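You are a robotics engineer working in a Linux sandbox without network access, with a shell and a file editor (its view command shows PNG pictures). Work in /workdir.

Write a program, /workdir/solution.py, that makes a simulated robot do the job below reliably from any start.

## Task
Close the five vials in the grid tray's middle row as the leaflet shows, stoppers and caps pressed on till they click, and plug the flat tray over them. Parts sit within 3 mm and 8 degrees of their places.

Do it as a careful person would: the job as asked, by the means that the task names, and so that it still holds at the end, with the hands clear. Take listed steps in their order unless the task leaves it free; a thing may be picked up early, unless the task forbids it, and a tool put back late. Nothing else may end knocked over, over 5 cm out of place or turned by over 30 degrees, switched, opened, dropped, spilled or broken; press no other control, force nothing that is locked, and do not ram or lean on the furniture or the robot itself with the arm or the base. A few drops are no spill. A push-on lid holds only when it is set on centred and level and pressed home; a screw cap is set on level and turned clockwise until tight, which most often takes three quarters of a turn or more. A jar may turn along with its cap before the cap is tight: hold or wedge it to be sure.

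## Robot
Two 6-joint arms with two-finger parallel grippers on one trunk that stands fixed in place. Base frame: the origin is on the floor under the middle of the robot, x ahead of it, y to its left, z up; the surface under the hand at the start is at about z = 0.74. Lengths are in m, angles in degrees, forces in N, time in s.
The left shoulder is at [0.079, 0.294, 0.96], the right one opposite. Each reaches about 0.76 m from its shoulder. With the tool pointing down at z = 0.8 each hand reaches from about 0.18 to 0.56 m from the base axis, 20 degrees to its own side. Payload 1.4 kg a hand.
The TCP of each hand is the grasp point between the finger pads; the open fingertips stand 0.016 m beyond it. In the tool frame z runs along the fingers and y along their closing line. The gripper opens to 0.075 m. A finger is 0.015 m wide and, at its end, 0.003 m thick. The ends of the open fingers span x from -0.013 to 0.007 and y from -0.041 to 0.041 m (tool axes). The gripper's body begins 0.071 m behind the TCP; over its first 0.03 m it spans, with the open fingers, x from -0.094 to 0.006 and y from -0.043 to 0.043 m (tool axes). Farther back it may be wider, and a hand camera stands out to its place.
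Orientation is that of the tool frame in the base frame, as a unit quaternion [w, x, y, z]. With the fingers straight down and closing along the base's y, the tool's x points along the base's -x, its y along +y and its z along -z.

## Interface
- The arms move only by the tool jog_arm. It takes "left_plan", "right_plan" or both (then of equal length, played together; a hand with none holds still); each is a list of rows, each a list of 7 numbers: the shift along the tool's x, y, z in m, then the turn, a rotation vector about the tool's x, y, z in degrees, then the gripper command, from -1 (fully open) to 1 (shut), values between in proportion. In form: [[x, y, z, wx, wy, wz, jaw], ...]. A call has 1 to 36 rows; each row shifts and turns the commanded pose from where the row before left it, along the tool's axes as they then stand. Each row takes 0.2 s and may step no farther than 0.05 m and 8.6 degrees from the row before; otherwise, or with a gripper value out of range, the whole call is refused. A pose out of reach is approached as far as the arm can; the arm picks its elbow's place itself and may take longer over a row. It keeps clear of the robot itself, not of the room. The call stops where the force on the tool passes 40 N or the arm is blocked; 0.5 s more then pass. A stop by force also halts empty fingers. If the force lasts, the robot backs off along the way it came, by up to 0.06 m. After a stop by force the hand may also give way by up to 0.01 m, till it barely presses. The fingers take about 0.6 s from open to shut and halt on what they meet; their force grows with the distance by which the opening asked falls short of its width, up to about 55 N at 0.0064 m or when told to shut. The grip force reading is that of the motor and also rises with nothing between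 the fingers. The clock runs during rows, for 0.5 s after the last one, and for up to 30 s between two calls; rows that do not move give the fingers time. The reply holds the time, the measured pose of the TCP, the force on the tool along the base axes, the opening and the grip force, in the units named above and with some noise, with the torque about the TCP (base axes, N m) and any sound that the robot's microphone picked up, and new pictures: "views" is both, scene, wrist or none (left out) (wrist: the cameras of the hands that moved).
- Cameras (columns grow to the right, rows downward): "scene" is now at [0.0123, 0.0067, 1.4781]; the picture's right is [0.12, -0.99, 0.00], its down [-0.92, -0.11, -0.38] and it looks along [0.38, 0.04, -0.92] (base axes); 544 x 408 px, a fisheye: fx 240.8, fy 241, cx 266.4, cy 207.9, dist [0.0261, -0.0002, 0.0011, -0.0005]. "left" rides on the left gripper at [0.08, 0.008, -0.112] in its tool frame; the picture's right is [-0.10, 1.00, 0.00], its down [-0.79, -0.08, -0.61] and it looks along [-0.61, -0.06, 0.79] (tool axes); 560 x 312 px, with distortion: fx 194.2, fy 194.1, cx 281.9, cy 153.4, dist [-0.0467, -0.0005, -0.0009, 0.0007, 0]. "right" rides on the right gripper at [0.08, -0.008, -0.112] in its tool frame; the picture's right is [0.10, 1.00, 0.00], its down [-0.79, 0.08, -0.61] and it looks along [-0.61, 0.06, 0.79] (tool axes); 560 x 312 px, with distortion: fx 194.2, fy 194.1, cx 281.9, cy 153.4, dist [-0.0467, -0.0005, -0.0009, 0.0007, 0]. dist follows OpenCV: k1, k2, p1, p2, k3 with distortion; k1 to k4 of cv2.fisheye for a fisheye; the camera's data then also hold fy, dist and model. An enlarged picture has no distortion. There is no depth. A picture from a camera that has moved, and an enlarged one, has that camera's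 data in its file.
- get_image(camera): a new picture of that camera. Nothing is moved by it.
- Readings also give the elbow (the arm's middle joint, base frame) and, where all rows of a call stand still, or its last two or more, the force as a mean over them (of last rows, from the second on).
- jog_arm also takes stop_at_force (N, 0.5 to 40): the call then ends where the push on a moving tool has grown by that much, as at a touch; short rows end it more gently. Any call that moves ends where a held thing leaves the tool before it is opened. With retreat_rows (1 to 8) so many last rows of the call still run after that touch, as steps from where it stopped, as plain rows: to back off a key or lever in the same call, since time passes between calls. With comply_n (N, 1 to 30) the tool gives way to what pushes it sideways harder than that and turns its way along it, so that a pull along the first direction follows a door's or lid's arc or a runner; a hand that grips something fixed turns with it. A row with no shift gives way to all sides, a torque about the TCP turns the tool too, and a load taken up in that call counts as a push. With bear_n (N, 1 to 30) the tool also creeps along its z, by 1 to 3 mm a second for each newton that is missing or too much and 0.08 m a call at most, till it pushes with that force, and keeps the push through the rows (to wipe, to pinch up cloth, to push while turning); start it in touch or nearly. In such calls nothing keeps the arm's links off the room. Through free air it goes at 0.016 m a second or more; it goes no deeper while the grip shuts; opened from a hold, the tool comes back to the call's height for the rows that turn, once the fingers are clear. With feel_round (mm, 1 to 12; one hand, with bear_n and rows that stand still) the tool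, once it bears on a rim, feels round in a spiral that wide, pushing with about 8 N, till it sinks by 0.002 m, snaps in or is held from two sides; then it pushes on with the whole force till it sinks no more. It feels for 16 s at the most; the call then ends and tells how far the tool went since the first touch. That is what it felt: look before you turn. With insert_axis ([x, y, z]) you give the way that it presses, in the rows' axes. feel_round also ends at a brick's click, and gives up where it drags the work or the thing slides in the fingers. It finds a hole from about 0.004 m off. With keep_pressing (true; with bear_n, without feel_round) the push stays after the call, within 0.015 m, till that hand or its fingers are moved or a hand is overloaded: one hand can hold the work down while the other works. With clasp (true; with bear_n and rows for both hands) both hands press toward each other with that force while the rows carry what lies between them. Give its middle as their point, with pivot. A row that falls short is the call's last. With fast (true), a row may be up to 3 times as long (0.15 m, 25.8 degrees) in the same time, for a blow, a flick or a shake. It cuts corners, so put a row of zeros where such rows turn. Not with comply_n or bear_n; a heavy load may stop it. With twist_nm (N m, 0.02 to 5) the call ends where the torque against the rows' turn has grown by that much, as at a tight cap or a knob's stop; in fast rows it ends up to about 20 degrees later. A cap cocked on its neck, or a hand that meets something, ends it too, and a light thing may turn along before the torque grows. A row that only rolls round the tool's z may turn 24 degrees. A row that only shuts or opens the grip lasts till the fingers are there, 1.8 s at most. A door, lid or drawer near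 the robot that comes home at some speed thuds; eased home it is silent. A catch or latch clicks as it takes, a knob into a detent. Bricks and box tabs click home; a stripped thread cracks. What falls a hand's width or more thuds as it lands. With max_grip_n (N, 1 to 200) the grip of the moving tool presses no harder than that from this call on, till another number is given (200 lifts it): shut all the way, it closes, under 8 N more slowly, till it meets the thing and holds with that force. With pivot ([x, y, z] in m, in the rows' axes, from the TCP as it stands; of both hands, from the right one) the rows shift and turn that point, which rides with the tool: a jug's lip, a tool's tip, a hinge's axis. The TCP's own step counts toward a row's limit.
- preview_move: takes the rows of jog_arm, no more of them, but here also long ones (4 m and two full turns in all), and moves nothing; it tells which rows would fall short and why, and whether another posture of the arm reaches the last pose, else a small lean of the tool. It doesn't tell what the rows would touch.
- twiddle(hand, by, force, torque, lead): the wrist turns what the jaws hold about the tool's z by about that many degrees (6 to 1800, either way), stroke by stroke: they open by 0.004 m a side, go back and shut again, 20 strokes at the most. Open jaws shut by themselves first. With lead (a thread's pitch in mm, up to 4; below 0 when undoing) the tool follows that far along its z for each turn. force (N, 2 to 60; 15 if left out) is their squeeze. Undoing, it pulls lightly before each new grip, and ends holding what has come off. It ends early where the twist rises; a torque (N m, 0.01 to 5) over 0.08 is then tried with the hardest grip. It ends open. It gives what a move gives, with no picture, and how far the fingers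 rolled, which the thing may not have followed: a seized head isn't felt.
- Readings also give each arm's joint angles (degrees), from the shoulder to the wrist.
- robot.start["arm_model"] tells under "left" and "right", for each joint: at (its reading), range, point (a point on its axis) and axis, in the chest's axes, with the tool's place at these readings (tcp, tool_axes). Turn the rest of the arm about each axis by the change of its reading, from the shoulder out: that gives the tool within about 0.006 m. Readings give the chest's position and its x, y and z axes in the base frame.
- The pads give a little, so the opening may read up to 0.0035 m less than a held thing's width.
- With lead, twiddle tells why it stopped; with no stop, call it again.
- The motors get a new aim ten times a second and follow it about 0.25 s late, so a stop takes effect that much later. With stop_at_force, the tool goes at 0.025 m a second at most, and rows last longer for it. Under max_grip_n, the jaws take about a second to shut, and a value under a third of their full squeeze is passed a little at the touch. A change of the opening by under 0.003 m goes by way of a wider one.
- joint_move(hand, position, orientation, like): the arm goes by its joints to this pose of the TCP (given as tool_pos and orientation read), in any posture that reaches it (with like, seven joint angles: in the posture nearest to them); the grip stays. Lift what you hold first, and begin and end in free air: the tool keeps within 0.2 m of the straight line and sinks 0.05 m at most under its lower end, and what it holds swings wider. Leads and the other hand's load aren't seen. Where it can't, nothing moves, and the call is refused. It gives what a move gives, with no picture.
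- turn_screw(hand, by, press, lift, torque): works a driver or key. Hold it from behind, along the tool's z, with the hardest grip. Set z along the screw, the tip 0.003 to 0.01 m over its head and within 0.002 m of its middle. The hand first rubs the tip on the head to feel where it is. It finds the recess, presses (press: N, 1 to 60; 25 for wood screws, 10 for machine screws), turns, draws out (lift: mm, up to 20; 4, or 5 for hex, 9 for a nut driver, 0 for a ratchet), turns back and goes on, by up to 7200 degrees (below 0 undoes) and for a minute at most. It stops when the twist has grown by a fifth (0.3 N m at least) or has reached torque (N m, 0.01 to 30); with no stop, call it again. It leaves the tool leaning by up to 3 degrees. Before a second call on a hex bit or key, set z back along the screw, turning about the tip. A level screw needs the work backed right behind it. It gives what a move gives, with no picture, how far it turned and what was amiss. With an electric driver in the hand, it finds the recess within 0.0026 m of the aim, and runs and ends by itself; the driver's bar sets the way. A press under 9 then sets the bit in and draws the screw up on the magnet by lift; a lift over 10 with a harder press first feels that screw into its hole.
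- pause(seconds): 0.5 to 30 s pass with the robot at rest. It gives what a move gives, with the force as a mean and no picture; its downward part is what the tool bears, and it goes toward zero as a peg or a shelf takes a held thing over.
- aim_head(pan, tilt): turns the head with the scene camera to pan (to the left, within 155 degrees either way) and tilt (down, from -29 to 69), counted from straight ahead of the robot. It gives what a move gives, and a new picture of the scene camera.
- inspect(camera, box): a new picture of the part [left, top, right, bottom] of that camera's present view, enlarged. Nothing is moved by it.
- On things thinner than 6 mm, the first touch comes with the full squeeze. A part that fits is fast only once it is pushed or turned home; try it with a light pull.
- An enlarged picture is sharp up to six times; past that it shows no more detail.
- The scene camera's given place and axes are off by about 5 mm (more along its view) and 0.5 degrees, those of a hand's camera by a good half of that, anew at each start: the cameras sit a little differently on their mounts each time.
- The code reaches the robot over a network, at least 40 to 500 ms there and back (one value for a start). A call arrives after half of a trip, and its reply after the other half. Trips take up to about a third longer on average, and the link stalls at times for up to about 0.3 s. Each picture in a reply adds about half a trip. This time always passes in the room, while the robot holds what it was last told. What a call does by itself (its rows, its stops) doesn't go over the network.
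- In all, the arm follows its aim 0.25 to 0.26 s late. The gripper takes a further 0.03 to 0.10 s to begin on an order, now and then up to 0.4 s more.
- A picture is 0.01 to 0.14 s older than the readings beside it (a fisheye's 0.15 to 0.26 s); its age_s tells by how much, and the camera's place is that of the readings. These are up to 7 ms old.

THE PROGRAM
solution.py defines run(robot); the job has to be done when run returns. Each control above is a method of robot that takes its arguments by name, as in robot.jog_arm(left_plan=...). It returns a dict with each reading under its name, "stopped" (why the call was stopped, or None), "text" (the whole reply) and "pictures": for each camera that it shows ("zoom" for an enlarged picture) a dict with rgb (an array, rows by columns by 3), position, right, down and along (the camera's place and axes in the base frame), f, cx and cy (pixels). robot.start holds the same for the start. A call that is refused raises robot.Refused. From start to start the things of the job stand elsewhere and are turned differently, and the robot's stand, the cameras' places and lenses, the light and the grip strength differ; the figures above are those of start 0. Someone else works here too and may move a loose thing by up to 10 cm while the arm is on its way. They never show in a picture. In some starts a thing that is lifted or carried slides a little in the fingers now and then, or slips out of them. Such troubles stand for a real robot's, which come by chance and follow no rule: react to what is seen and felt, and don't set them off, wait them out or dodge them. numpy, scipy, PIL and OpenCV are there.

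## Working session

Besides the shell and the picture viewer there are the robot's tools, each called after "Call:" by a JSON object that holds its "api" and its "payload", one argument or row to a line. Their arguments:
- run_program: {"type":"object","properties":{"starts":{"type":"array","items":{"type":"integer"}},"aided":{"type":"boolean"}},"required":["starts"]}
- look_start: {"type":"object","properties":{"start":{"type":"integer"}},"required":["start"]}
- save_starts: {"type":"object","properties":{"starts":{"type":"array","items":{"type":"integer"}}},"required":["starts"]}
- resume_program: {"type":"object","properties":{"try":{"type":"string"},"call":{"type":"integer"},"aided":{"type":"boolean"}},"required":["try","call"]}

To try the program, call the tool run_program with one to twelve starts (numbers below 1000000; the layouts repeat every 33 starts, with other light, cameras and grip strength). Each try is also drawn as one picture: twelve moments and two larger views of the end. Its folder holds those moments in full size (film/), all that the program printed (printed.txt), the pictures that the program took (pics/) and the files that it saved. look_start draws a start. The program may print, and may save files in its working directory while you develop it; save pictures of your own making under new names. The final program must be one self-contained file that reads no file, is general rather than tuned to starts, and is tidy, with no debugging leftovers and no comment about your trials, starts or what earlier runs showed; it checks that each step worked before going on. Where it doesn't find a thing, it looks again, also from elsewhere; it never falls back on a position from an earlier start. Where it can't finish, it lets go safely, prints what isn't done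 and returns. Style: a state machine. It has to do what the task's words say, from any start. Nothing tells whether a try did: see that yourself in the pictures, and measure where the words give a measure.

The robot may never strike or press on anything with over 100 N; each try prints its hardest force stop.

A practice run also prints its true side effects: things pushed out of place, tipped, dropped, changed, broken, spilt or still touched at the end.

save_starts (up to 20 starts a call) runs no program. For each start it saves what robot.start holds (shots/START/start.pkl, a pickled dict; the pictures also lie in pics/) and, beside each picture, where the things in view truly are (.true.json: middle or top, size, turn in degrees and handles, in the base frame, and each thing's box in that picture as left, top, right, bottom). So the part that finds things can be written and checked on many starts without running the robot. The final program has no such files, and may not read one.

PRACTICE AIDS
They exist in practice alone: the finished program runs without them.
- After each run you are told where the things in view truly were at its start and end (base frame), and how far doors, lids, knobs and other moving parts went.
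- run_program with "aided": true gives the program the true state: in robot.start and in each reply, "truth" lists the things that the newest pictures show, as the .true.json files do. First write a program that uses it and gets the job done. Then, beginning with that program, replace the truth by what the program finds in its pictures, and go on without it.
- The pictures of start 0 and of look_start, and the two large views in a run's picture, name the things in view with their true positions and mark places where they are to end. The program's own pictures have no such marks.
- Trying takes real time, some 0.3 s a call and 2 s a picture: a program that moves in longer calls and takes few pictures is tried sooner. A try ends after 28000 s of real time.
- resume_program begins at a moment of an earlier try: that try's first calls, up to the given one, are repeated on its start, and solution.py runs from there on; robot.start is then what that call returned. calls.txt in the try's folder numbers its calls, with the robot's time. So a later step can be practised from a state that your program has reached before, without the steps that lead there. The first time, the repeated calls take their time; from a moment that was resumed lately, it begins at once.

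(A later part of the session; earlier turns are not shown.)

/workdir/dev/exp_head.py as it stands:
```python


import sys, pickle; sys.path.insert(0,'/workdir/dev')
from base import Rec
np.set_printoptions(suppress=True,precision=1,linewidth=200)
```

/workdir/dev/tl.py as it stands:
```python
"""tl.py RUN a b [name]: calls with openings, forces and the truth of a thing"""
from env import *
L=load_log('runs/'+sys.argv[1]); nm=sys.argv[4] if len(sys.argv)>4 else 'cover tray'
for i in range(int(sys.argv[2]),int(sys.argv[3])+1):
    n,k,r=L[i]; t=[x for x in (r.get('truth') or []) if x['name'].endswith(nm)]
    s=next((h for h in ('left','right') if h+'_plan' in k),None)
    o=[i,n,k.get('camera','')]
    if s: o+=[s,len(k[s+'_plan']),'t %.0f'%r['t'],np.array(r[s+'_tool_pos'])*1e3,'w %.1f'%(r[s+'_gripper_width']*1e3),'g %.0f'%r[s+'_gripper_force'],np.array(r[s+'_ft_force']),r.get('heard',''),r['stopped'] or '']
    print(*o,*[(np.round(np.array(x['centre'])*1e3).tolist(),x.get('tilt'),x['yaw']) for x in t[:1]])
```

View /workdir/pics/a.png

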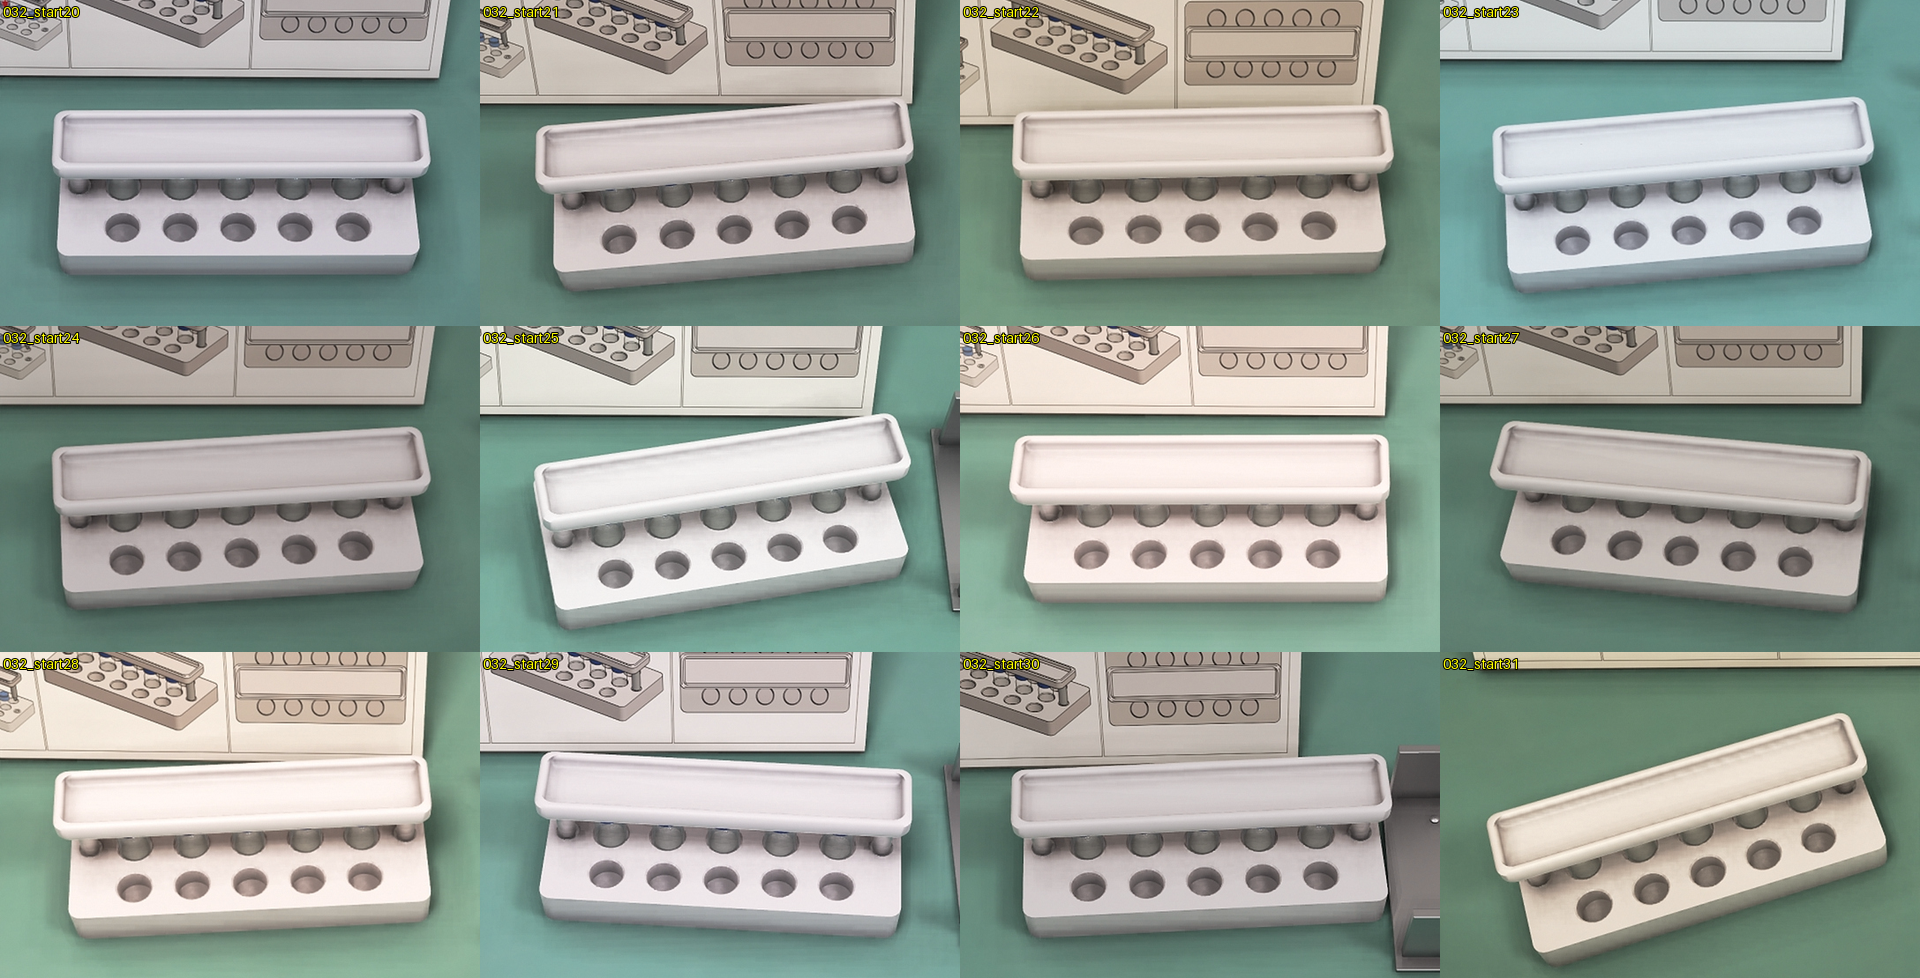

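```bash
cd /workdir/dev && export OMP_NUM_THREADS=1 OPENBLAS_NUM_THREADS=1 && cat > pr.py <<'EOF'
"""pr.py RUN a b [width]: printed lines between two calls"""
import sys,re
n=0
for l in open(f'/workdir/runs/{sys.argv[1]}/printed.txt'):
    if m:=re.match(r'\s*#(\d+)',l): n=int(m[1])
    if int(sys.argv[2])<=n<=int(sys.argv[3]) and l.strip(): print(re.sub(' +',' ',l.rstrip())[:int((sys.argv[4:]+[330])[0])])
EOF
python3 pr.py 032_start22 255 310; grep -B1 "plan" ../runs/032_start22/printed.txt | head -9| cut -c1-200; python3 tl.py 032_start22 280 288 | cut -c1-260
```

```text
 #257 held [-0.4 0.3 1.1] [-1.2 -2.2 0. ] tilt 1.3 0.74 221
 #258 tray [ 2.7 -1.2 -2.3] [ 0.1 0.2 -0. ] tilt 0.5 0.91 199
#259 t=406 ALIGN vial [1 0 0 0 1]
 #261 held [ 0.6 1. -0.2] [-0.3 -0.9 0. ] tilt 0.8 0.71 215
 #262 tray [ 0.6 -0.6 2.5] [-0.2 -0.1 0. ] tilt 0.4 0.89 192
 #268 held [-0.1 0.1 0.2] [ 0.1 -0.3 0. ] tilt 0.2 0.73 223
 #269 tray [ 1.3 1.5 -0.1] [-0. -0. 0.1] tilt 0.4 0.88 185
#269 t=414 INSERT vial [1 0 0 0 1]
 lower (0.2 -1.5 22.3|1) (-0.2 -1.0 21.9|3) (-2.3 -0.4 19.0|3) (-2.8 0.0 17.2|5) (-1.7 0.2 16.7|7) (-1.8 -0.3 15.9|8) P(-2.4 0.2 5.4|0) (-1.2 0.4 4.5|1) (-1.2 0.5 2.8|3) (-1.3 0.2 2.4|5) (-1.5 -0.2 2.0|6) (-0.7 -0.1 1.4|8) P(0.0 0.0 0.6|13) turn 1.9 w 24.0
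 #283 held [-0.5 -0. -0.9] [1.8 3.1 0. ] tilt 5.4 0.54 176
 #284 tray [ 5.1 -2.7 -2.3] [ 0.1 0.2 -0.1] tilt 0.5 0.91 185
 #285 !! None stopped in row 2 (left hand): the force on the tool passed its limit at 40 N (the readings are from after the stop); the commanded pose is now the measured one
insert: the left arm stopped short (stopped in row 2 (left hand): the force on the tool passed its limit at 40 N (the readings are from after the stop); the commanded pose is now the measured one)
#285 t=430 RECOVER vial [1 0 0 0 1]
#287 t=434 CHECK vial [1 0 0 0 1]
 #289 tray [ 0.8 -1.4 4. ] [-0.2 -0.4 -0.2] tilt 0.1 0.9 189
 #290 seated [ 0.8 -0.1 0. ] [-0.5 -0.3 0. ] tilt 0.6 0.9 190
#290 t=435 SURVEY vial [1 0 1 0 1]
 seen [2, 5, 5, 1] tray [556.4 -24.5 768. ] 91.3
#299 t=447 CHOOSE vial [1 0 1 0 1]
 plan right seat 1 cost 2.5 part [501.7 193.5 740. ] tilt 0 slant 45 [-7.4 0. 37.4] [ 48. 68. -36. 8. 2. 1.] [ 30. 43. 8. -8. -19. 24.]
#299 t=447 PICK vial [1 0 1 0 1]
 #302 any [-3.1 2.1 -0.2] [ 0.1 0.3 -50. ] tilt 0.3 0.82 305
 #308 resting [-0.5 -0.3 -0.6] [ 0. 0.1 -0. ] tilt 0.5 0.88 323
#58 t=147 CHOOSE vial [0 0 0 0 0]
   plan right seat 0 cost 1.5 part [296.8 205.5 740. ] tilt 0 slant 25 [-4.7  0.  38.7] [ 66.  58. -26.  28.   3.  -2.] [22. 47. -9. 21.  1.  2.]
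--
#120 t=234 CHOOSE vial [1 0 0 0 0]
   plan left seat 4 cost 1.5 part [436.  219.5 740. ] tilt 0 slant 30 [-5.8  0.  38.6] [-19.  35.  18.  28.  28. -65.] [-25.  54. -18.  26.  -1.   5.]
--
#172 t=304 CHOOSE vial [1 0 0 0 1]
   plan left seat 2 cost 1.6 part [566.2 220.7 740. ] tilt 0 slant 35 [-6.6  0.  38.3] [-12.  48.  -1.  13.  13. -17.] [-34.  61. -29.  26.   3.  -3.]
--
280 jog_arm  left 1 t 426 [555.4 -20.8 784.1] w 24.0 g 28 [-11.2   6.7   6.4]  
281 jog_arm  left 1 t 427 [556.  -21.1 783.5] w 24.0 g 27 [-10.8   6.6   7.5]  
282 jog_arm  left 1 t 428 [556.7 -21.4 782.7] w 24.0 g 28 [ 0.2 -1.7 13.1]  
283 inspect left
284 get_image left
285 jog_arm  left 4 t 430 [558.5 -23.5 782.6] w 38.1 g 0 [-9.   5.5  1.3]  stopped in row 2 (left hand): the force on the tool passed its limit at 40 N (the readings are from after the stop); the commanded pose is now the measured one
286 jog_arm  left 1 t 431 [558.  -22.8 782.1] w 35.2 g 0 [-9.6  6.4  0.7]  
287 jog_arm  left 7 t 434 [555.7 -22.1 805.6] w 35.2 g 0 [ 1.8 -0.1 -3.1]  
288 jog_arm  left 2 t 435 [555.7 -22.1 805.8] w 35.2 g 0 [ 2.3 -1.2 -2.9]  
```

```bash
cd /workdir && wc -l src/* && cat dev/build.sh && ls
```

```text
  424 src/10_geometry.py
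  137 src/20_models.py
  104 src/25_kinds.py
  290 src/27_survey.py
  236 src/30_arm.py
  224 src/40_planning.py
  211 src/50_handling.py
  383 src/60_job.py
 2009 total
#!/bin/bash
cd /workdir; cat src/*.py > solution.py
if [ -n "$1" ]; then cat dev/exp_head.py "$@" >> solution.py; fi
python3 -m py_compile solution.py
__pycache__
cache
dev
pics
runs
shots
solution.py
src
start0
```

```bash
cd /workdir && cat src/50_handling.py
```

```text
# ---------------------------------------------------------------- close work

FINE = 0.5 * MM
LIGHT_PUSH = 3.0


def sight_tray(view, guess):
    spread = [0.03, 0.03, 0.02, 0.03, 0.03, 0.1]
    image, guesses = whiteness(view.rgb), guess + np.outer(both_ways(9 * MM, 3 * MM), Z)
    start = seek(view, image, tray_outline, guesses, disc(np.eye(3), 15 * MM, 2 * MM), 2 * MM, 0.03)[0]
    match = match_edges(view, image, tray_outline, start, spread, (3 * MM, 1.5 * MM, 0, 0), 0.08)
    elsewhere = find_tray(view, guess.p, 0.15, spread) if match.share < 0.88 else None
    if match.share < 0.5 or elsewhere and elsewhere.merit > 1.25 * match.merit:
        raise Trouble("the grid tray is not where it was seen")
    return match.pose


def close_view(arm, kind, pose, radius):
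    return arm.look_at(pose(kind.shape.centre), 0.9 * kind.shape.size + radius + MM)


def seek_part(view, kind, guesses, radius, above=-np.inf, pace=FINE):
    """The guesses, the likeliest first, each moved by `radius` at most; only what is `above` that height counts."""
    return seek(view, kind.feature(view.rgb), partial(kind.outline, above=above), guesses,
                disc(view.pose.R, radius, pace), pace, kind.contrast)


def fit_part(view, image, kind, guesses, spread, axes=np.eye(3), above=-np.inf):
    return best_of(match_edges(view, image, partial(kind.outline, above=above), guess, spread,
                               (1.4 * FINE, FINE, 0.6 * FINE), kind.contrast, axes, centre=kind.shape.centre)
                   for guess in guesses)


def fit_resting(view, kind, guess, radius):
    """The best match of a small part that rests in the way of the guess, within `radius` of it."""
    guesses = seek_part(view, kind, guess + np.outer(both_ways(12 * MM, 3 * MM), unit(guess.p - view.pose.p)), radius)
    return fit_part(view, kind.feature(view.rgb), kind, guesses,
                    [0.02, 0.02, 0.012, 0.01, 0.01, 1e-4 + np.sin(guess.tilt) ** 4])


def fit_any_rest(view, kind, guess, radius):
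    """The same for a part that may have fallen over; it is taken to rest otherwise only if that fits clearly better."""
    match, others = fit_resting(view, kind, guess, radius), []
    for tilt in kind.rests:
        poses = kind.turns @ spun(X, tilt * DEG) @ Pose(-kind.shape.centre) + guess(kind.shape.centre)
        if tilt % 180 == 0:
            others.append(fit_resting(view, kind, poses[0], radius))
        elif match.share < 0.8:
            others += [fit_resting(view, kind, pose, 4 * MM) for pose in seek_part(view, kind, poses, radius, pace=MM)]
    other = best_of(each for each in others if not is_alike(each.pose, guess))
    return other if other.merit > 1.08 * match.merit else match


def is_alike(pose, other):
    return pose.axis @ other.axis > np.cos(20 * DEG)


def sight_resting(arm, kind, guess, radius, fit=fit_resting):
    if kind is COVERS:
        return sight_cover(arm.look(), guess, arm.pose.p, Z, [2 * MM, 3 * MM, 3 * MM, 0.04, 0.02, 0.02])
    match = fit(close_view(arm, kind, guess, radius), kind, guess, radius)
    if match.share < 0.5:
        raise Trouble(f"the {kind.name} is not where it was seen")
    return match.pose


def look_for(arm, kind, place, scene):
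    """The pose of a loose part that the hand's camera finds round the place, or None."""
    chart = TableMap([arm.look()], place, 0.12 + kind.shape.size)
    chart.top = scene.map.value(scene.map.top, chart.grid)
    for thing in scene.things:
        if thing.shape in (LEAFLET, COVER, CLOSED_VIAL) or thing.shape is TRAY and kind in (VIALS, COVERS):
            chart.hide(*thing, 5)
    if kind is COVERS:
        return chart.find_cover(scene.white)
    for spot in chart.spots(kind, 3):
        on_tray = TRAY.distance(scene.tray.inverse(chart.on_level(spot, TRAY_TOP + 7 * MM))) < 10 * MM
        guess = Pose(chart.on_level(spot, (TRAY_TOP if on_tray else TABLE) + 9 * MM) - kind.shape.centre)
        match = fit_any_rest(close_view(arm, kind, guess, 18 * MM), kind, guess, 18 * MM)
        if match.share > (0.6 if kind is VIALS else 0.78):
            return match.pose
    return None


def sight_held(arm, kind, held):
    """The part's pose in the tool's frame; it turns most easily about the pads' closing line."""
    view = close_view(arm, kind, arm.pose @ held, 5 * MM)
    middle = view.tool @ Pose(held(kind.shape.centre))
    along = unit(middle.p - view.pose.p)
    across = unit(np.cross(along, view.tool.R[:, 0]))
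    guesses = middle @ spun(Y, both_ways(24 * DEG, 2 * DEG)) @ middle.inverse @ view.tool @ held
    match = fit_part(view, colours(view.rgb), kind, [guesses[0], seek_part(view, kind, guesses, 5 * MM)[0]],
                     [0.01, 0.002, 0.0015, 0.005, 0.05, 0.005], np.c_[np.cross(across, along), across, along])
    return view.tool.inverse @ match.pose if match.share > 0.45 else held


def sight_seated(arm, kind, seat):
    """How far the part is from home, or None if it is not to be seen there."""
    view = close_view(arm, kind, seat, 6 * MM)
    above = (kind.entry - kind.home if kind in (VIALS, STOPPERS) else 0) - MM
    match = fit_part(view, kind.feature(view.rgb), kind, seek_part(view, kind, seat[None], 6 * MM, above),
                     [0.003, 0.003, 0.015, 0.05, 0.05, 1e-4], above=above)
    return norm(match.pose(kind.shape.centre) - seat(kind.shape.centre)) if match.share > 0.4 else None


def shows_stopper(view, cap, hole):
    """Whether a dark stopper is to be seen over that hole of the white tray, beneath the lifted cap."""
    view.hide(CAP, cap, 0)
    rings = hole(np.array([circle(48) * 8 * MM + Z * (STOPPERS.home + 11 * MM), circle(48) * 21 * MM]))
    (stopper, tray), seen = view.sample(rings)[..., 1], view.shows(view.project(rings[0]))
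    return not seen.any() or np.median(stopper[seen]) < 0.5 * np.percentile(tray, 80)


def sight_cover(view, guess, near, free_axis, spread):
    """The cover's pose. The spread holds at the point `near`, for its length, for `free_axis` and square to both."""
    image, pivot = colours(view.rgb), Pose(guess(COVER.nearest(guess.inverse(near))))
    third = unit(np.cross(guess.R @ [1, 0, 0.01], free_axis))
    angle, roll = combinations(both_ways(min(3 * spread[4], 24 * DEG), DEG), both_ways(3 * spread[3], 4 * DEG))
    rolled = guess @ Pose(SLAB.centre) @ spun(X, roll) @ Pose(-SLAB.centre)
    starts = seek(view, image, hollow_cover_outline, pivot @ spun(free_axis, angle) @ pivot.inverse @ rolled,
                  disc(view.pose.R, 18 * MM, 1.5 * MM), 1.5 * MM, COVERS.contrast)
    match = best_of(match_edges(view, image, hollow_cover_outline, guess, spread, (3 * MM, 1.5 * MM, 0, 0), COVERS.contrast,
                                np.c_[np.cross(free_axis, third), free_axis, third], start, guess.inverse(pivot.p))
                    for start in [guess] + starts[:12])
    if match.share < 0.5:
        raise Trouble("the cover is not where it should be")
    return match.pose


def sight_held_cover(view, tool, held):
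    """The cover's pose in the tool's frame; it turns most easily about the pads' closing line."""
    return tool.inverse @ sight_cover(view, tool @ held, tool.p, tool.R[:, 1], [4 * MM, 1.2 * MM, 4 * MM, 0.14, 0.3, 0.008])


def follow_tray(view, tray):
    """The grid tray's place on the table, from the little of it that the picture may show."""
    view.hide(CLOSED_ROW, tray)
    if view.shows(drawn(view, tray_outline, tray)[1]).sum() < 30:
        return tray
    match = match_edges(view, whiteness(view.rgb), tray_outline, tray, TableMap.ON_TABLE / 5, (4 * MM, 2 * MM, 0), 0.08)
    if match.share < 0.4:
        raise Trouble("the grid tray has been moved")
    return match.pose


def is_held(arm, grip):
    return -5 * MM < arm.opening - grip.widths < 3 * MM


def approach(kind, plan, things, blind=False):
    """Brings the open fingers near a part; gives the part's pose as the hand's camera sees it from there."""
    tool = plan.part @ plan.grip.poses
    plan.arm.asked_opening = plan.grip.widths + FINGER_PLAY
    travel(plan.arm, tool + kind.way_out(tool, plan.grip.exits), things, rest=4)
    return plan.part if blind else sight_resting(plan.arm, kind, plan.part, 14 * MM, fit_any_rest)


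def grasp(kind, plan, part, blind=False):
    """Closes the fingers on the part, guided by the hand's camera; gives the part's pose in the tool's frame."""
    arm, grip, pads = plan.arm, plan.grip.poses, Z * 10 * MM
    way_out = kind.way_out(part @ grip, plan.grip.exits)
    try:
        for share in (0.8, 0.5):
            arm.settle(part @ grip + share * way_out, (1.5 + 2.5 * abs(unit(way_out))) * MM, pads, 4)
        arm.slide(part @ grip + 0.15 * way_out, rest=2)
        if kind in SMALL_PARTS and not blind:
            part = sight_resting(arm, kind, part, 4 * MM)
        arm.settle(part @ grip, kind.precision, pads, 10)
        arm.grip(0, kind.squeeze)
        if not is_held(arm, plan.grip):
            raise Trouble(f"the fingers have not closed on the {kind.name}")
    except Trouble:
        let_go(arm, kind, plan.grip)
        raise
    held = arm.pose.inverse @ part
    return held + Y * -held(grip(pads))[1]


def let_go(arm, kind, grip):
    arm.asked_opening = max(arm.opening + 8 * MM, grip.widths + FINGER_PLAY - 4 * MM * (kind in SMALL_PARTS))
    arm.relax(rest=3)
    arm.nudge(kind.way_out(arm.pose, grip.exits))


def lower(arm, goal, point, touch, push):
    """Lowers a point of the tool toward its place at `goal` till it presses with `push`, or till there is a click.

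    More than `touch` above that place it should be in free air, so the force that is read there is the joints' friction.
    A level hand gives way at the wrist, and is steered back. A stretched arm skids, a millimetre or so for each newton.
    """
    friction, steering = 2.0, 0.3 * Z if goal.axis[2] < -0.3 else 0.4
    for _ in range(45):
        miss = goal(point) - arm.pose(point)
        free = -miss[2] > touch
        if free:
            friction = np.clip(arm.force[2], friction, 4)
        load = max(arm.force[2] - friction, norm(miss[:2]) / MM * (miss[2] > -MM))
        if arm.snapped or load > push + 3 * free or miss[2] > 12 * MM:
            return
        step = arm.give(point, -Z) if load > LIGHT_PUSH else np.r_[-2 * MM * Z, 0, 0, 0]
        arm.nudge(step + arm.step_at(point, 0.5 * miss * [1, 1, 0], steering * arm.pose.step_to(goal)[3:]), rest=0)


def work_in(arm, goal, point):
    """Stirs pins that rest in their funnels till they sink."""
    for _ in range(3):
        if (arm.pose(point) - goal(point))[2] > 2 * MM:
            arm.drive([(arm.aim + shift, 6 * MM) for shift in (*circle(8) * 4 * MM, 0 * X)])
            lower(arm, goal + (arm.pose(point) - goal(point)) * [1, 1, 0], point, np.inf, LIGHT_PUSH + 1)
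```

```bash
cd /workdir && cat src/60_job.py
```

```text
# ---------------------------------------------------------------- the job, as a state machine

State = Enum("State", "SURVEY CALIBRATE CHOOSE SEARCH PICK HAND_OVER SET_DOWN CARRY ALIGN INSERT TUG PRESS "
                      "CHECK RECOVER FINISH DONE")


class Job:
    """Each state is the method of its name, which returns the next state. A Trouble leads to RECOVER."""
    PATIENCE = 8
    # Where to try again, in mm, along the camera's line of sight and across it.
    TRIAL_OFFSETS = ((0, 0), (0, 0), (-1.1, 0), (1.1, 0), (0, 1.2), (0, -1.2), (-2.2, 0), (2.2, 0))

    def __init__(self, robot):
        self.robot, self.head, self.random = robot, Head(robot), np.random.default_rng(1)
        self.arms = [Arm(robot, side) for side in ("left", "right")]
        self.stacks, self.covered = np.zeros(5, int), False
        self.scene, self.plan = None, NO_PLAN
        self.held = None              # the part's pose in the tool's frame
        self.tray = None              # the grid tray's pose, as last seen
        self.home = None              # the part's final pose in the grid tray's frame
        self.unchecked = False        # a part has been brought to its seat, and not yet looked at there
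        self.attempts = self.troubles = self.regrips = 0

    def step(self, state):
        return getattr(self, state.name.lower())()

    def run(self, state=State.SURVEY):
        while state is not State.DONE:
            try:
                state = self.step(state)
            except Exception as trouble:
                print(f"{state.name.lower()}: {trouble}")
                self.troubles += 1
                state = State.RECOVER if self.troubles <= self.PATIENCE + 3 else State.FINISH

    @property
    def kind(self):
        return (*SMALL_PARTS, COVERS)[self.stacks.min()]

    @property
    def arm(self):
        return self.plan.arm

    @property
    def things(self):
        return self.scene.things if self.scene else [Thing(TRUNK, Pose())]

    @property
    def planner(self):
        seats = [2] if self.kind is COVERS else np.flatnonzero(self.stacks == self.stacks.min())
        return Planner(self.scene, self.kind, seats, self.arms, self.troubles, self.regrips)

    @property
    def onward(self):
        """The state that takes the held part where the plan has it go."""
        return {ON_TABLE: State.SET_DOWN, IN_THE_AIR: State.HAND_OVER}.get(self.plan.place, State.CARRY)

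    @property
    def blind(self):
        """Whether the hand that is to take a small part will not see it then."""
        tools, things = self.plan.part @ self.plan.grip.poses[None], self.scene.without(self.plan.part.p)
        return self.kind in SMALL_PARTS and is_hidden(self.arm, tools, tools(FINGER_TIP * Z), things).all()

    @property
    def true_grip(self):
        return self.plan.grip._replace(poses=self.held.inverse)

    @property
    def load(self):
        return placed(self.held, self.kind.shape.balls)

    @property
    def seat(self):
        return self.tray @ self.home

    @property
    def trial_offset(self):
        sight = spun(Z, bearing(self.seat.p - self.arm.pose(self.arm.mount.p)))
        return sight(np.r_[self.TRIAL_OFFSETS[self.attempts], 0] * MM)

    def tool_over_seat(self, height):
        """The tool's pose that has the held part's foot at that height over the tray."""
        return self.seat @ self.held.inverse + Z * (height - self.kind.home)

    def around(self, arm):
        """All that may be in that arm's way."""
        return self.things + [other.body(other.pose, other.opening, self.load if self.holds(other) else NO_LOAD)
                              for other in self.arms if other is not arm]

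    def holds(self, arm):
        return self.held is not None and arm is self.arm

    def adopt(self, plan):
        self.plan, self.tray = plan, self.scene.tray
        self.home = self.tray.inverse @ plan.target
        self.attempts, self.unchecked, plan.arm.snapped = 0, False, False

    def go_for(self, part):
        """Plans anew for a part that a hand's camera has made out."""
        part += Z * max(0, TABLE - part(self.kind.shape.points)[:, 2].min())
        self.scene.replace(self.kind.shape, part)
        self.adopt(self.planner.fetch([part]))
        self.park([arm for arm in self.arms if arm is not self.arm])
        return State.PICK

    def park(self, arms=None):
        for arm in arms or sorted(self.arms, key=self.holds):
            if self.holds(arm):
                self.bring(parking_pose(arm, self.things, self.load))
            elif norm(arm.pose.p - arm.park.p) > 0.04:
                travel(arm, arm.park, self.around(arm))

    def bring(self, tool):
        travel(self.arm, tool, self.things, self.load, 20 * MM + 0.18 * self.kind.shape.size)
        self.check_grip()

    def check_grip(self):
        if self.arm.opening < 2 * MM:
            self.held = None
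            raise Trouble(f"the {self.kind.name} has slipped out of the fingers")

    def sight_load(self):
        """Finds the part in the fingers. The cover is too large for the hand's camera; the head's picture is given back."""
        arm = self.arm
        self.check_grip()
        if self.kind in SMALL_PARTS:
            self.held = sight_held(arm, self.kind, self.held)
            return None
        view = self.head.look_at(arm.pose(self.held(COVER.centre)), 0.18)
        arm.hide_in(view)
        self.held = sight_held_cover(view, arm.pose, self.plan.grip.poses.inverse)
        view.hide(COVER, arm.pose @ self.held)
        return view

    def tray_from_hand(self):
        """The grid tray's pose; a camera that is hardly above it is not asked."""
        if self.arm.pose(self.arm.mount.p)[2] < self.tray.p[2] + 20 * MM:
            return self.tray
        view = self.arm.look()
        for seat in np.flatnonzero(self.stacks):
            view.hide(CLOSED_VIAL, self.tray @ Pose(HOLES[seat]))
        return sight_tray(view, self.tray)

    def sight_work(self):
        view = self.sight_load()
        self.tray = follow_tray(view, self.tray) if view else self.tray_from_hand()

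    def release(self):
        self.scene.things.append(Thing(self.kind.shape, self.arm.pose @ self.held))
        self.held = None
        let_go(self.arm, self.kind, self.plan.grip)

    def leave_in_seat(self):
        self.attempts = 0
        self.release()
        return State.PRESS if self.kind.clicks and not self.arm.snapped else State.CHECK

    def try_again(self):
        self.arm.relax()
        self.attempts += 1
        return State.ALIGN

    def survey(self):
        self.park()
        self.scene = Scene(self.head.overview((0, 10, -10)[self.troubles % 3]), self.stacks)
        return State.CHOOSE if all(arm.calibrated for arm in self.arms) else State.CALIBRATE

    def choose(self):
        if self.held is not None:
            self.adopt(self.planner.put_away(self.arm, self.true_grip, self.troubles < 4))
            return self.onward
        if self.troubles > self.PATIENCE:
            return State.FINISH
        if not self.scene.loose(self.kind) or self.troubles == self.PATIENCE // 2:
            return State.SEARCH
        self.adopt(self.planner.fetch(self.scene.loose(self.kind)))
        return State.SEARCH if self.blind else State.PICK

    def search(self):
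        """Looks for the next part with the hands' cameras, place by place."""
        for place in self.scene.hiding_places(self.kind):
            arm, other = sorted(self.arms, key=lambda each: norm(each.base - place))
            self.park([other])
            arm.asked_opening = FULLY_OPEN
            tools = arm.model.tool(lookouts(arm, place + circle(8) * 50 * MM, self.things, 45 * MM, self.random)[:6])
            if len(tools):
                travel(arm, tools[unit(tools(arm.mount.p) - place)[:, 2].argmax()], self.things, rest=4)
                part = look_for(arm, self.kind, place, self.scene)
                if part is not None:
                    return self.go_for(part)
        raise Trouble(f"the hands' cameras find no {self.kind.name}")

    def calibrate(self):
        """Looks at the grid tray from postures that differ widely, and fits the arm's model to what is seen."""
        arm, tray = next(arm for arm in self.arms if not arm.calibrated), self.scene.tray
        arm.asked_opening = FULLY_OPEN
        arm.sightings, visited, mounted = [], [], False
        while len(arm.sightings) < 7 and len(visited) < 12:
            margin = 55 * MM if len(arm.sightings) < 3 else 35 * MM
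            options = lookouts(arm, tray(HOLES), self.things, margin, self.random)
            novelty = norm(options[:, None] - visited).min(1) if visited else -norm(options - options.mean(0))
            visited.append(options[novelty.argmax()])
            travel(arm, arm.model.tool(visited[-1]), self.things, margin=margin, rest=5)
            mounted = mounted or arm.find_mount()
            match = find_tray(arm.look(), tray.p, 0.05, [0.05] * 3 + [0.1] * 3)
            if mounted and match:
                arm.learn(tray, match.pose)
        self.survey()
        if len(arm.sightings) < 5 or norm(self.scene.tray(SOCKETS) - tray(SOCKETS)).max() > 3 * MM:
            raise Trouble(f"the {arm.side} hand has too few views of the grid tray where it now is")
        arm.calibrated = True
        return State.CHOOSE if arm is self.arms[-1] else State.CALIBRATE

    def pick(self):
        if self.regrips > 2 * self.PATIENCE:
            return State.FINISH
        part = approach(self.kind, self.plan, self.things, self.blind)
        others = self.scene.without(self.plan.part.p)
        if not is_alike(part, self.plan.part):
            self.scene.things, self.regrips = others, self.regrips + 1
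            return self.go_for(part)
        self.held, self.scene.things = grasp(self.kind, self.plan, part, self.blind), others
        self.arm.nudge(Z * (35 if self.kind is COVERS else 20) * MM, rest=0)
        return self.onward

    def hand_over(self):
        """Holds the cover out, and lets go of it once the other hand has it."""
        giver, grip = self.arm, self.plan.grip
        self.bring(self.plan.target @ self.held.inverse)
        with suppress(Trouble):
            self.sight_load()
        giver.settle(self.plan.target @ self.held.inverse, 5 * MM, turn_within=2 * DEG)
        plan = self.planner.take_over(giver, self.true_grip)
        self.held = grasp(self.kind, plan, approach(self.kind, plan, self.around(plan.arm)))
        self.adopt(plan)
        let_go(giver, self.kind, grip)
        travel(giver, giver.park, self.around(giver))
        self.regrips += 1
        return self.onward

    def carry(self):
        self.bring(self.tool_over_seat(HOVER))
        self.sight_work()
        if norm(self.seat.p - self.plan.target.p) > 15 * MM:
            raise Trouble("the grid tray has been moved")
        self.unchecked = True
        return State.ALIGN

    def align(self):
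        arm, kind = self.arm, self.kind
        arm.slide(self.tool_over_seat(kind.entry + 9 * MM), rest=3)
        self.sight_work()
        if self.attempts == len(self.TRIAL_OFFSETS):
            raise Trouble(f"the {kind.name} does not go home")
        if norm(self.held.inverse.step_to(self.plan.grip.poses)[3:]) > 14 * DEG or not is_held(arm, self.plan.grip):
            raise Trouble(f"the {kind.name} has turned in the fingers")
        above = self.tool_over_seat(kind.entry + 6 * MM) + self.trial_offset
        arm.settle(above, np.array([0.8, 0.8, 2.5]) * MM, self.held.p, 7, min(1.2 * DEG, 1.2 * MM / kind.shape.size))
        self.sight_work()
        return State.INSERT

    def insert(self):
        """Sets the part in lightly. Only a cap that is seen to be on is then pressed while it is held."""
        arm, kind = self.arm, self.kind
        goal = self.tool_over_seat(kind.home) + self.trial_offset
        lower(arm, goal, self.held.p, kind.entry - kind.home + MM, LIGHT_PUSH + 0.6 * self.attempts)
        if kind is COVERS:
            work_in(arm, goal, self.held.p)
        self.sight_work()
        part = self.seat.inverse @ arm.pose @ self.held
        inside = part(kind.feet)[:, 2].max() < kind.leeway and part.tilt < 7 * DEG
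        if inside and kind is CAPS:
            lower(arm, arm.pose, self.held.p, np.inf, 14)
            return self.leave_in_seat() if arm.snapped else State.TUG
        return self.leave_in_seat() if inside or arm.snapped else self.try_again()

    def tug(self):
        """A cap that was not heard to click is lifted a little: if it is fast, vial and stopper come along."""
        arm = self.arm
        arm.relax()
        arm.settle(self.tool_over_seat(CAPS.entry + 7 * MM), MM, self.held.p)
        self.sight_work()
        if shows_stopper(arm.look(), arm.pose @ self.held, self.tray @ Pose(HOLES[self.plan.place])):
            return self.try_again()
        lower(arm, self.tool_over_seat(CAPS.home), self.held.p, 3 * MM, LIGHT_PUSH)
        return self.leave_in_seat() if norm(arm.pose(self.held.p) - self.seat.p) < 6 * MM else self.try_again()

    def press(self):
        """Presses on the part's middle with the fingertips."""
        arm, kind = self.arm, self.kind
        arm.asked_opening = 4 * MM
        tip, top = FINGER_TIP * Z + finger_flare(0) * X, Z * kind.shape.height
        travel(arm, pressing_pose(arm, tip, self.seat(top + 20 * MM * Z), self.things), self.things, rest=3)
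        if kind is not COVERS:
            self.tray = self.tray_from_hand()
        touching = arm.pose + (self.seat(top) - arm.pose(tip))
        arm.slide(touching + 10 * MM * Z)
        arm.settle(touching + 10 * MM * Z, np.array([1, 1, 3]) * MM, tip)
        self.attempts += 1
        lower(arm, touching, tip, 5 * MM, 6 + 4 * self.attempts)
        arm.relax()
        arm.nudge(10 * MM * Z, rest=0)
        arm.asked_opening = 40 * MM
        arm.nudge(20 * MM * Z, rest=2)
        return State.CHECK

    def distance_from_home(self):
        """How far the part that was let go lies from its place, or None if it is not to be seen there."""
        if self.kind is COVERS:
            self.park()
            view = self.head.look_at(self.seat(SLAB.centre), 0.175)
            try:
                cover = sight_cover(view, self.seat, self.seat.p, Z, [2 * MM, 0.03, 2 * MM, 0.1, 0.01, 0.1])
            except Trouble:
                return None
            view.hide(COVER, cover)
            self.tray = follow_tray(view, self.tray)
            return norm(cover(SOCKETS + SLAB.centre) - self.seat(SOCKETS + SLAB.centre)).max()
        for step in np.array([[0, 0, 0], [0, 0, 25], [-15, 0, 20]]) * MM:
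            self.arm.nudge(step)
            self.tray = self.tray_from_hand()
            miss = sight_seated(self.arm, self.kind, self.seat)
            if miss is not None:
                return miss
        return None

    def check(self):
        """Counts the part once it has clicked or is seen to be home; what is seen to be off is pressed again first."""
        snapped, miss = self.arm.snapped, self.distance_from_home()
        home = miss is not None and miss < 3 * MM
        if miss is not None and not (home and snapped >= self.kind.clicks) and self.attempts < 3:
            return State.PRESS
        self.unchecked = False
        if not (snapped or home):
            raise Trouble(f"the {self.kind.name} is not in its seat")
        if self.kind is COVERS:
            self.covered = True
            return State.FINISH
        self.stacks[self.plan.place] += 1
        self.troubles = self.regrips = 0
        return State.SURVEY

    def set_down(self):
        arm = self.arm
        self.bring(self.plan.target @ self.held.inverse + 40 * MM * Z)
        with suppress(Trouble):
            self.sight_load()
        self.bring(self.plan.target @ self.held.inverse + 20 * MM * Z)
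        points = self.held(self.kind.shape.points)
        touching = arm.pose + Z * (TABLE - arm.pose(points)[:, 2].min())
        arm.settle(touching + 12 * MM * Z, 3 * MM)
        lower(arm, touching, np.zeros(3), 5 * MM, LIGHT_PUSH)
        part = arm.pose @ self.held
        self.release()
        self.regrips += 1
        return State.SURVEY if self.kind is COVERS or is_alike(part, Pose()) else self.go_for(part)

    def recover(self):
        """Takes the load off the hand and lifts it out of whatever it is in."""
        arm = self.arm
        if arm and arm.pose.p[2] < TABLE + 0.12:
            arm.relax()
            arm.nudge(30 * MM * Z)
        self.attempts = 0
        return State.CHECK if self.unchecked and self.held is None else State.SURVEY

    def finish(self):
        """Leaves the hands empty and clear, and tells what is not done."""
        with suppress(Exception):
            while self.held is not None and self.regrips < 3 * self.PATIENCE:
                self.step(self.choose())
        with suppress(Exception):
            self.park()
        missing = [f"the {kind.name} of place {seat + 1}"
                   for seat, count in enumerate(self.stacks) for kind in SMALL_PARTS[count:]]
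        print("The job is done." if self.covered else "Not fitted: " + ", ".join(missing + ["the cover"]))
        return State.DONE


def run(robot):
    Job(robot).run()
```

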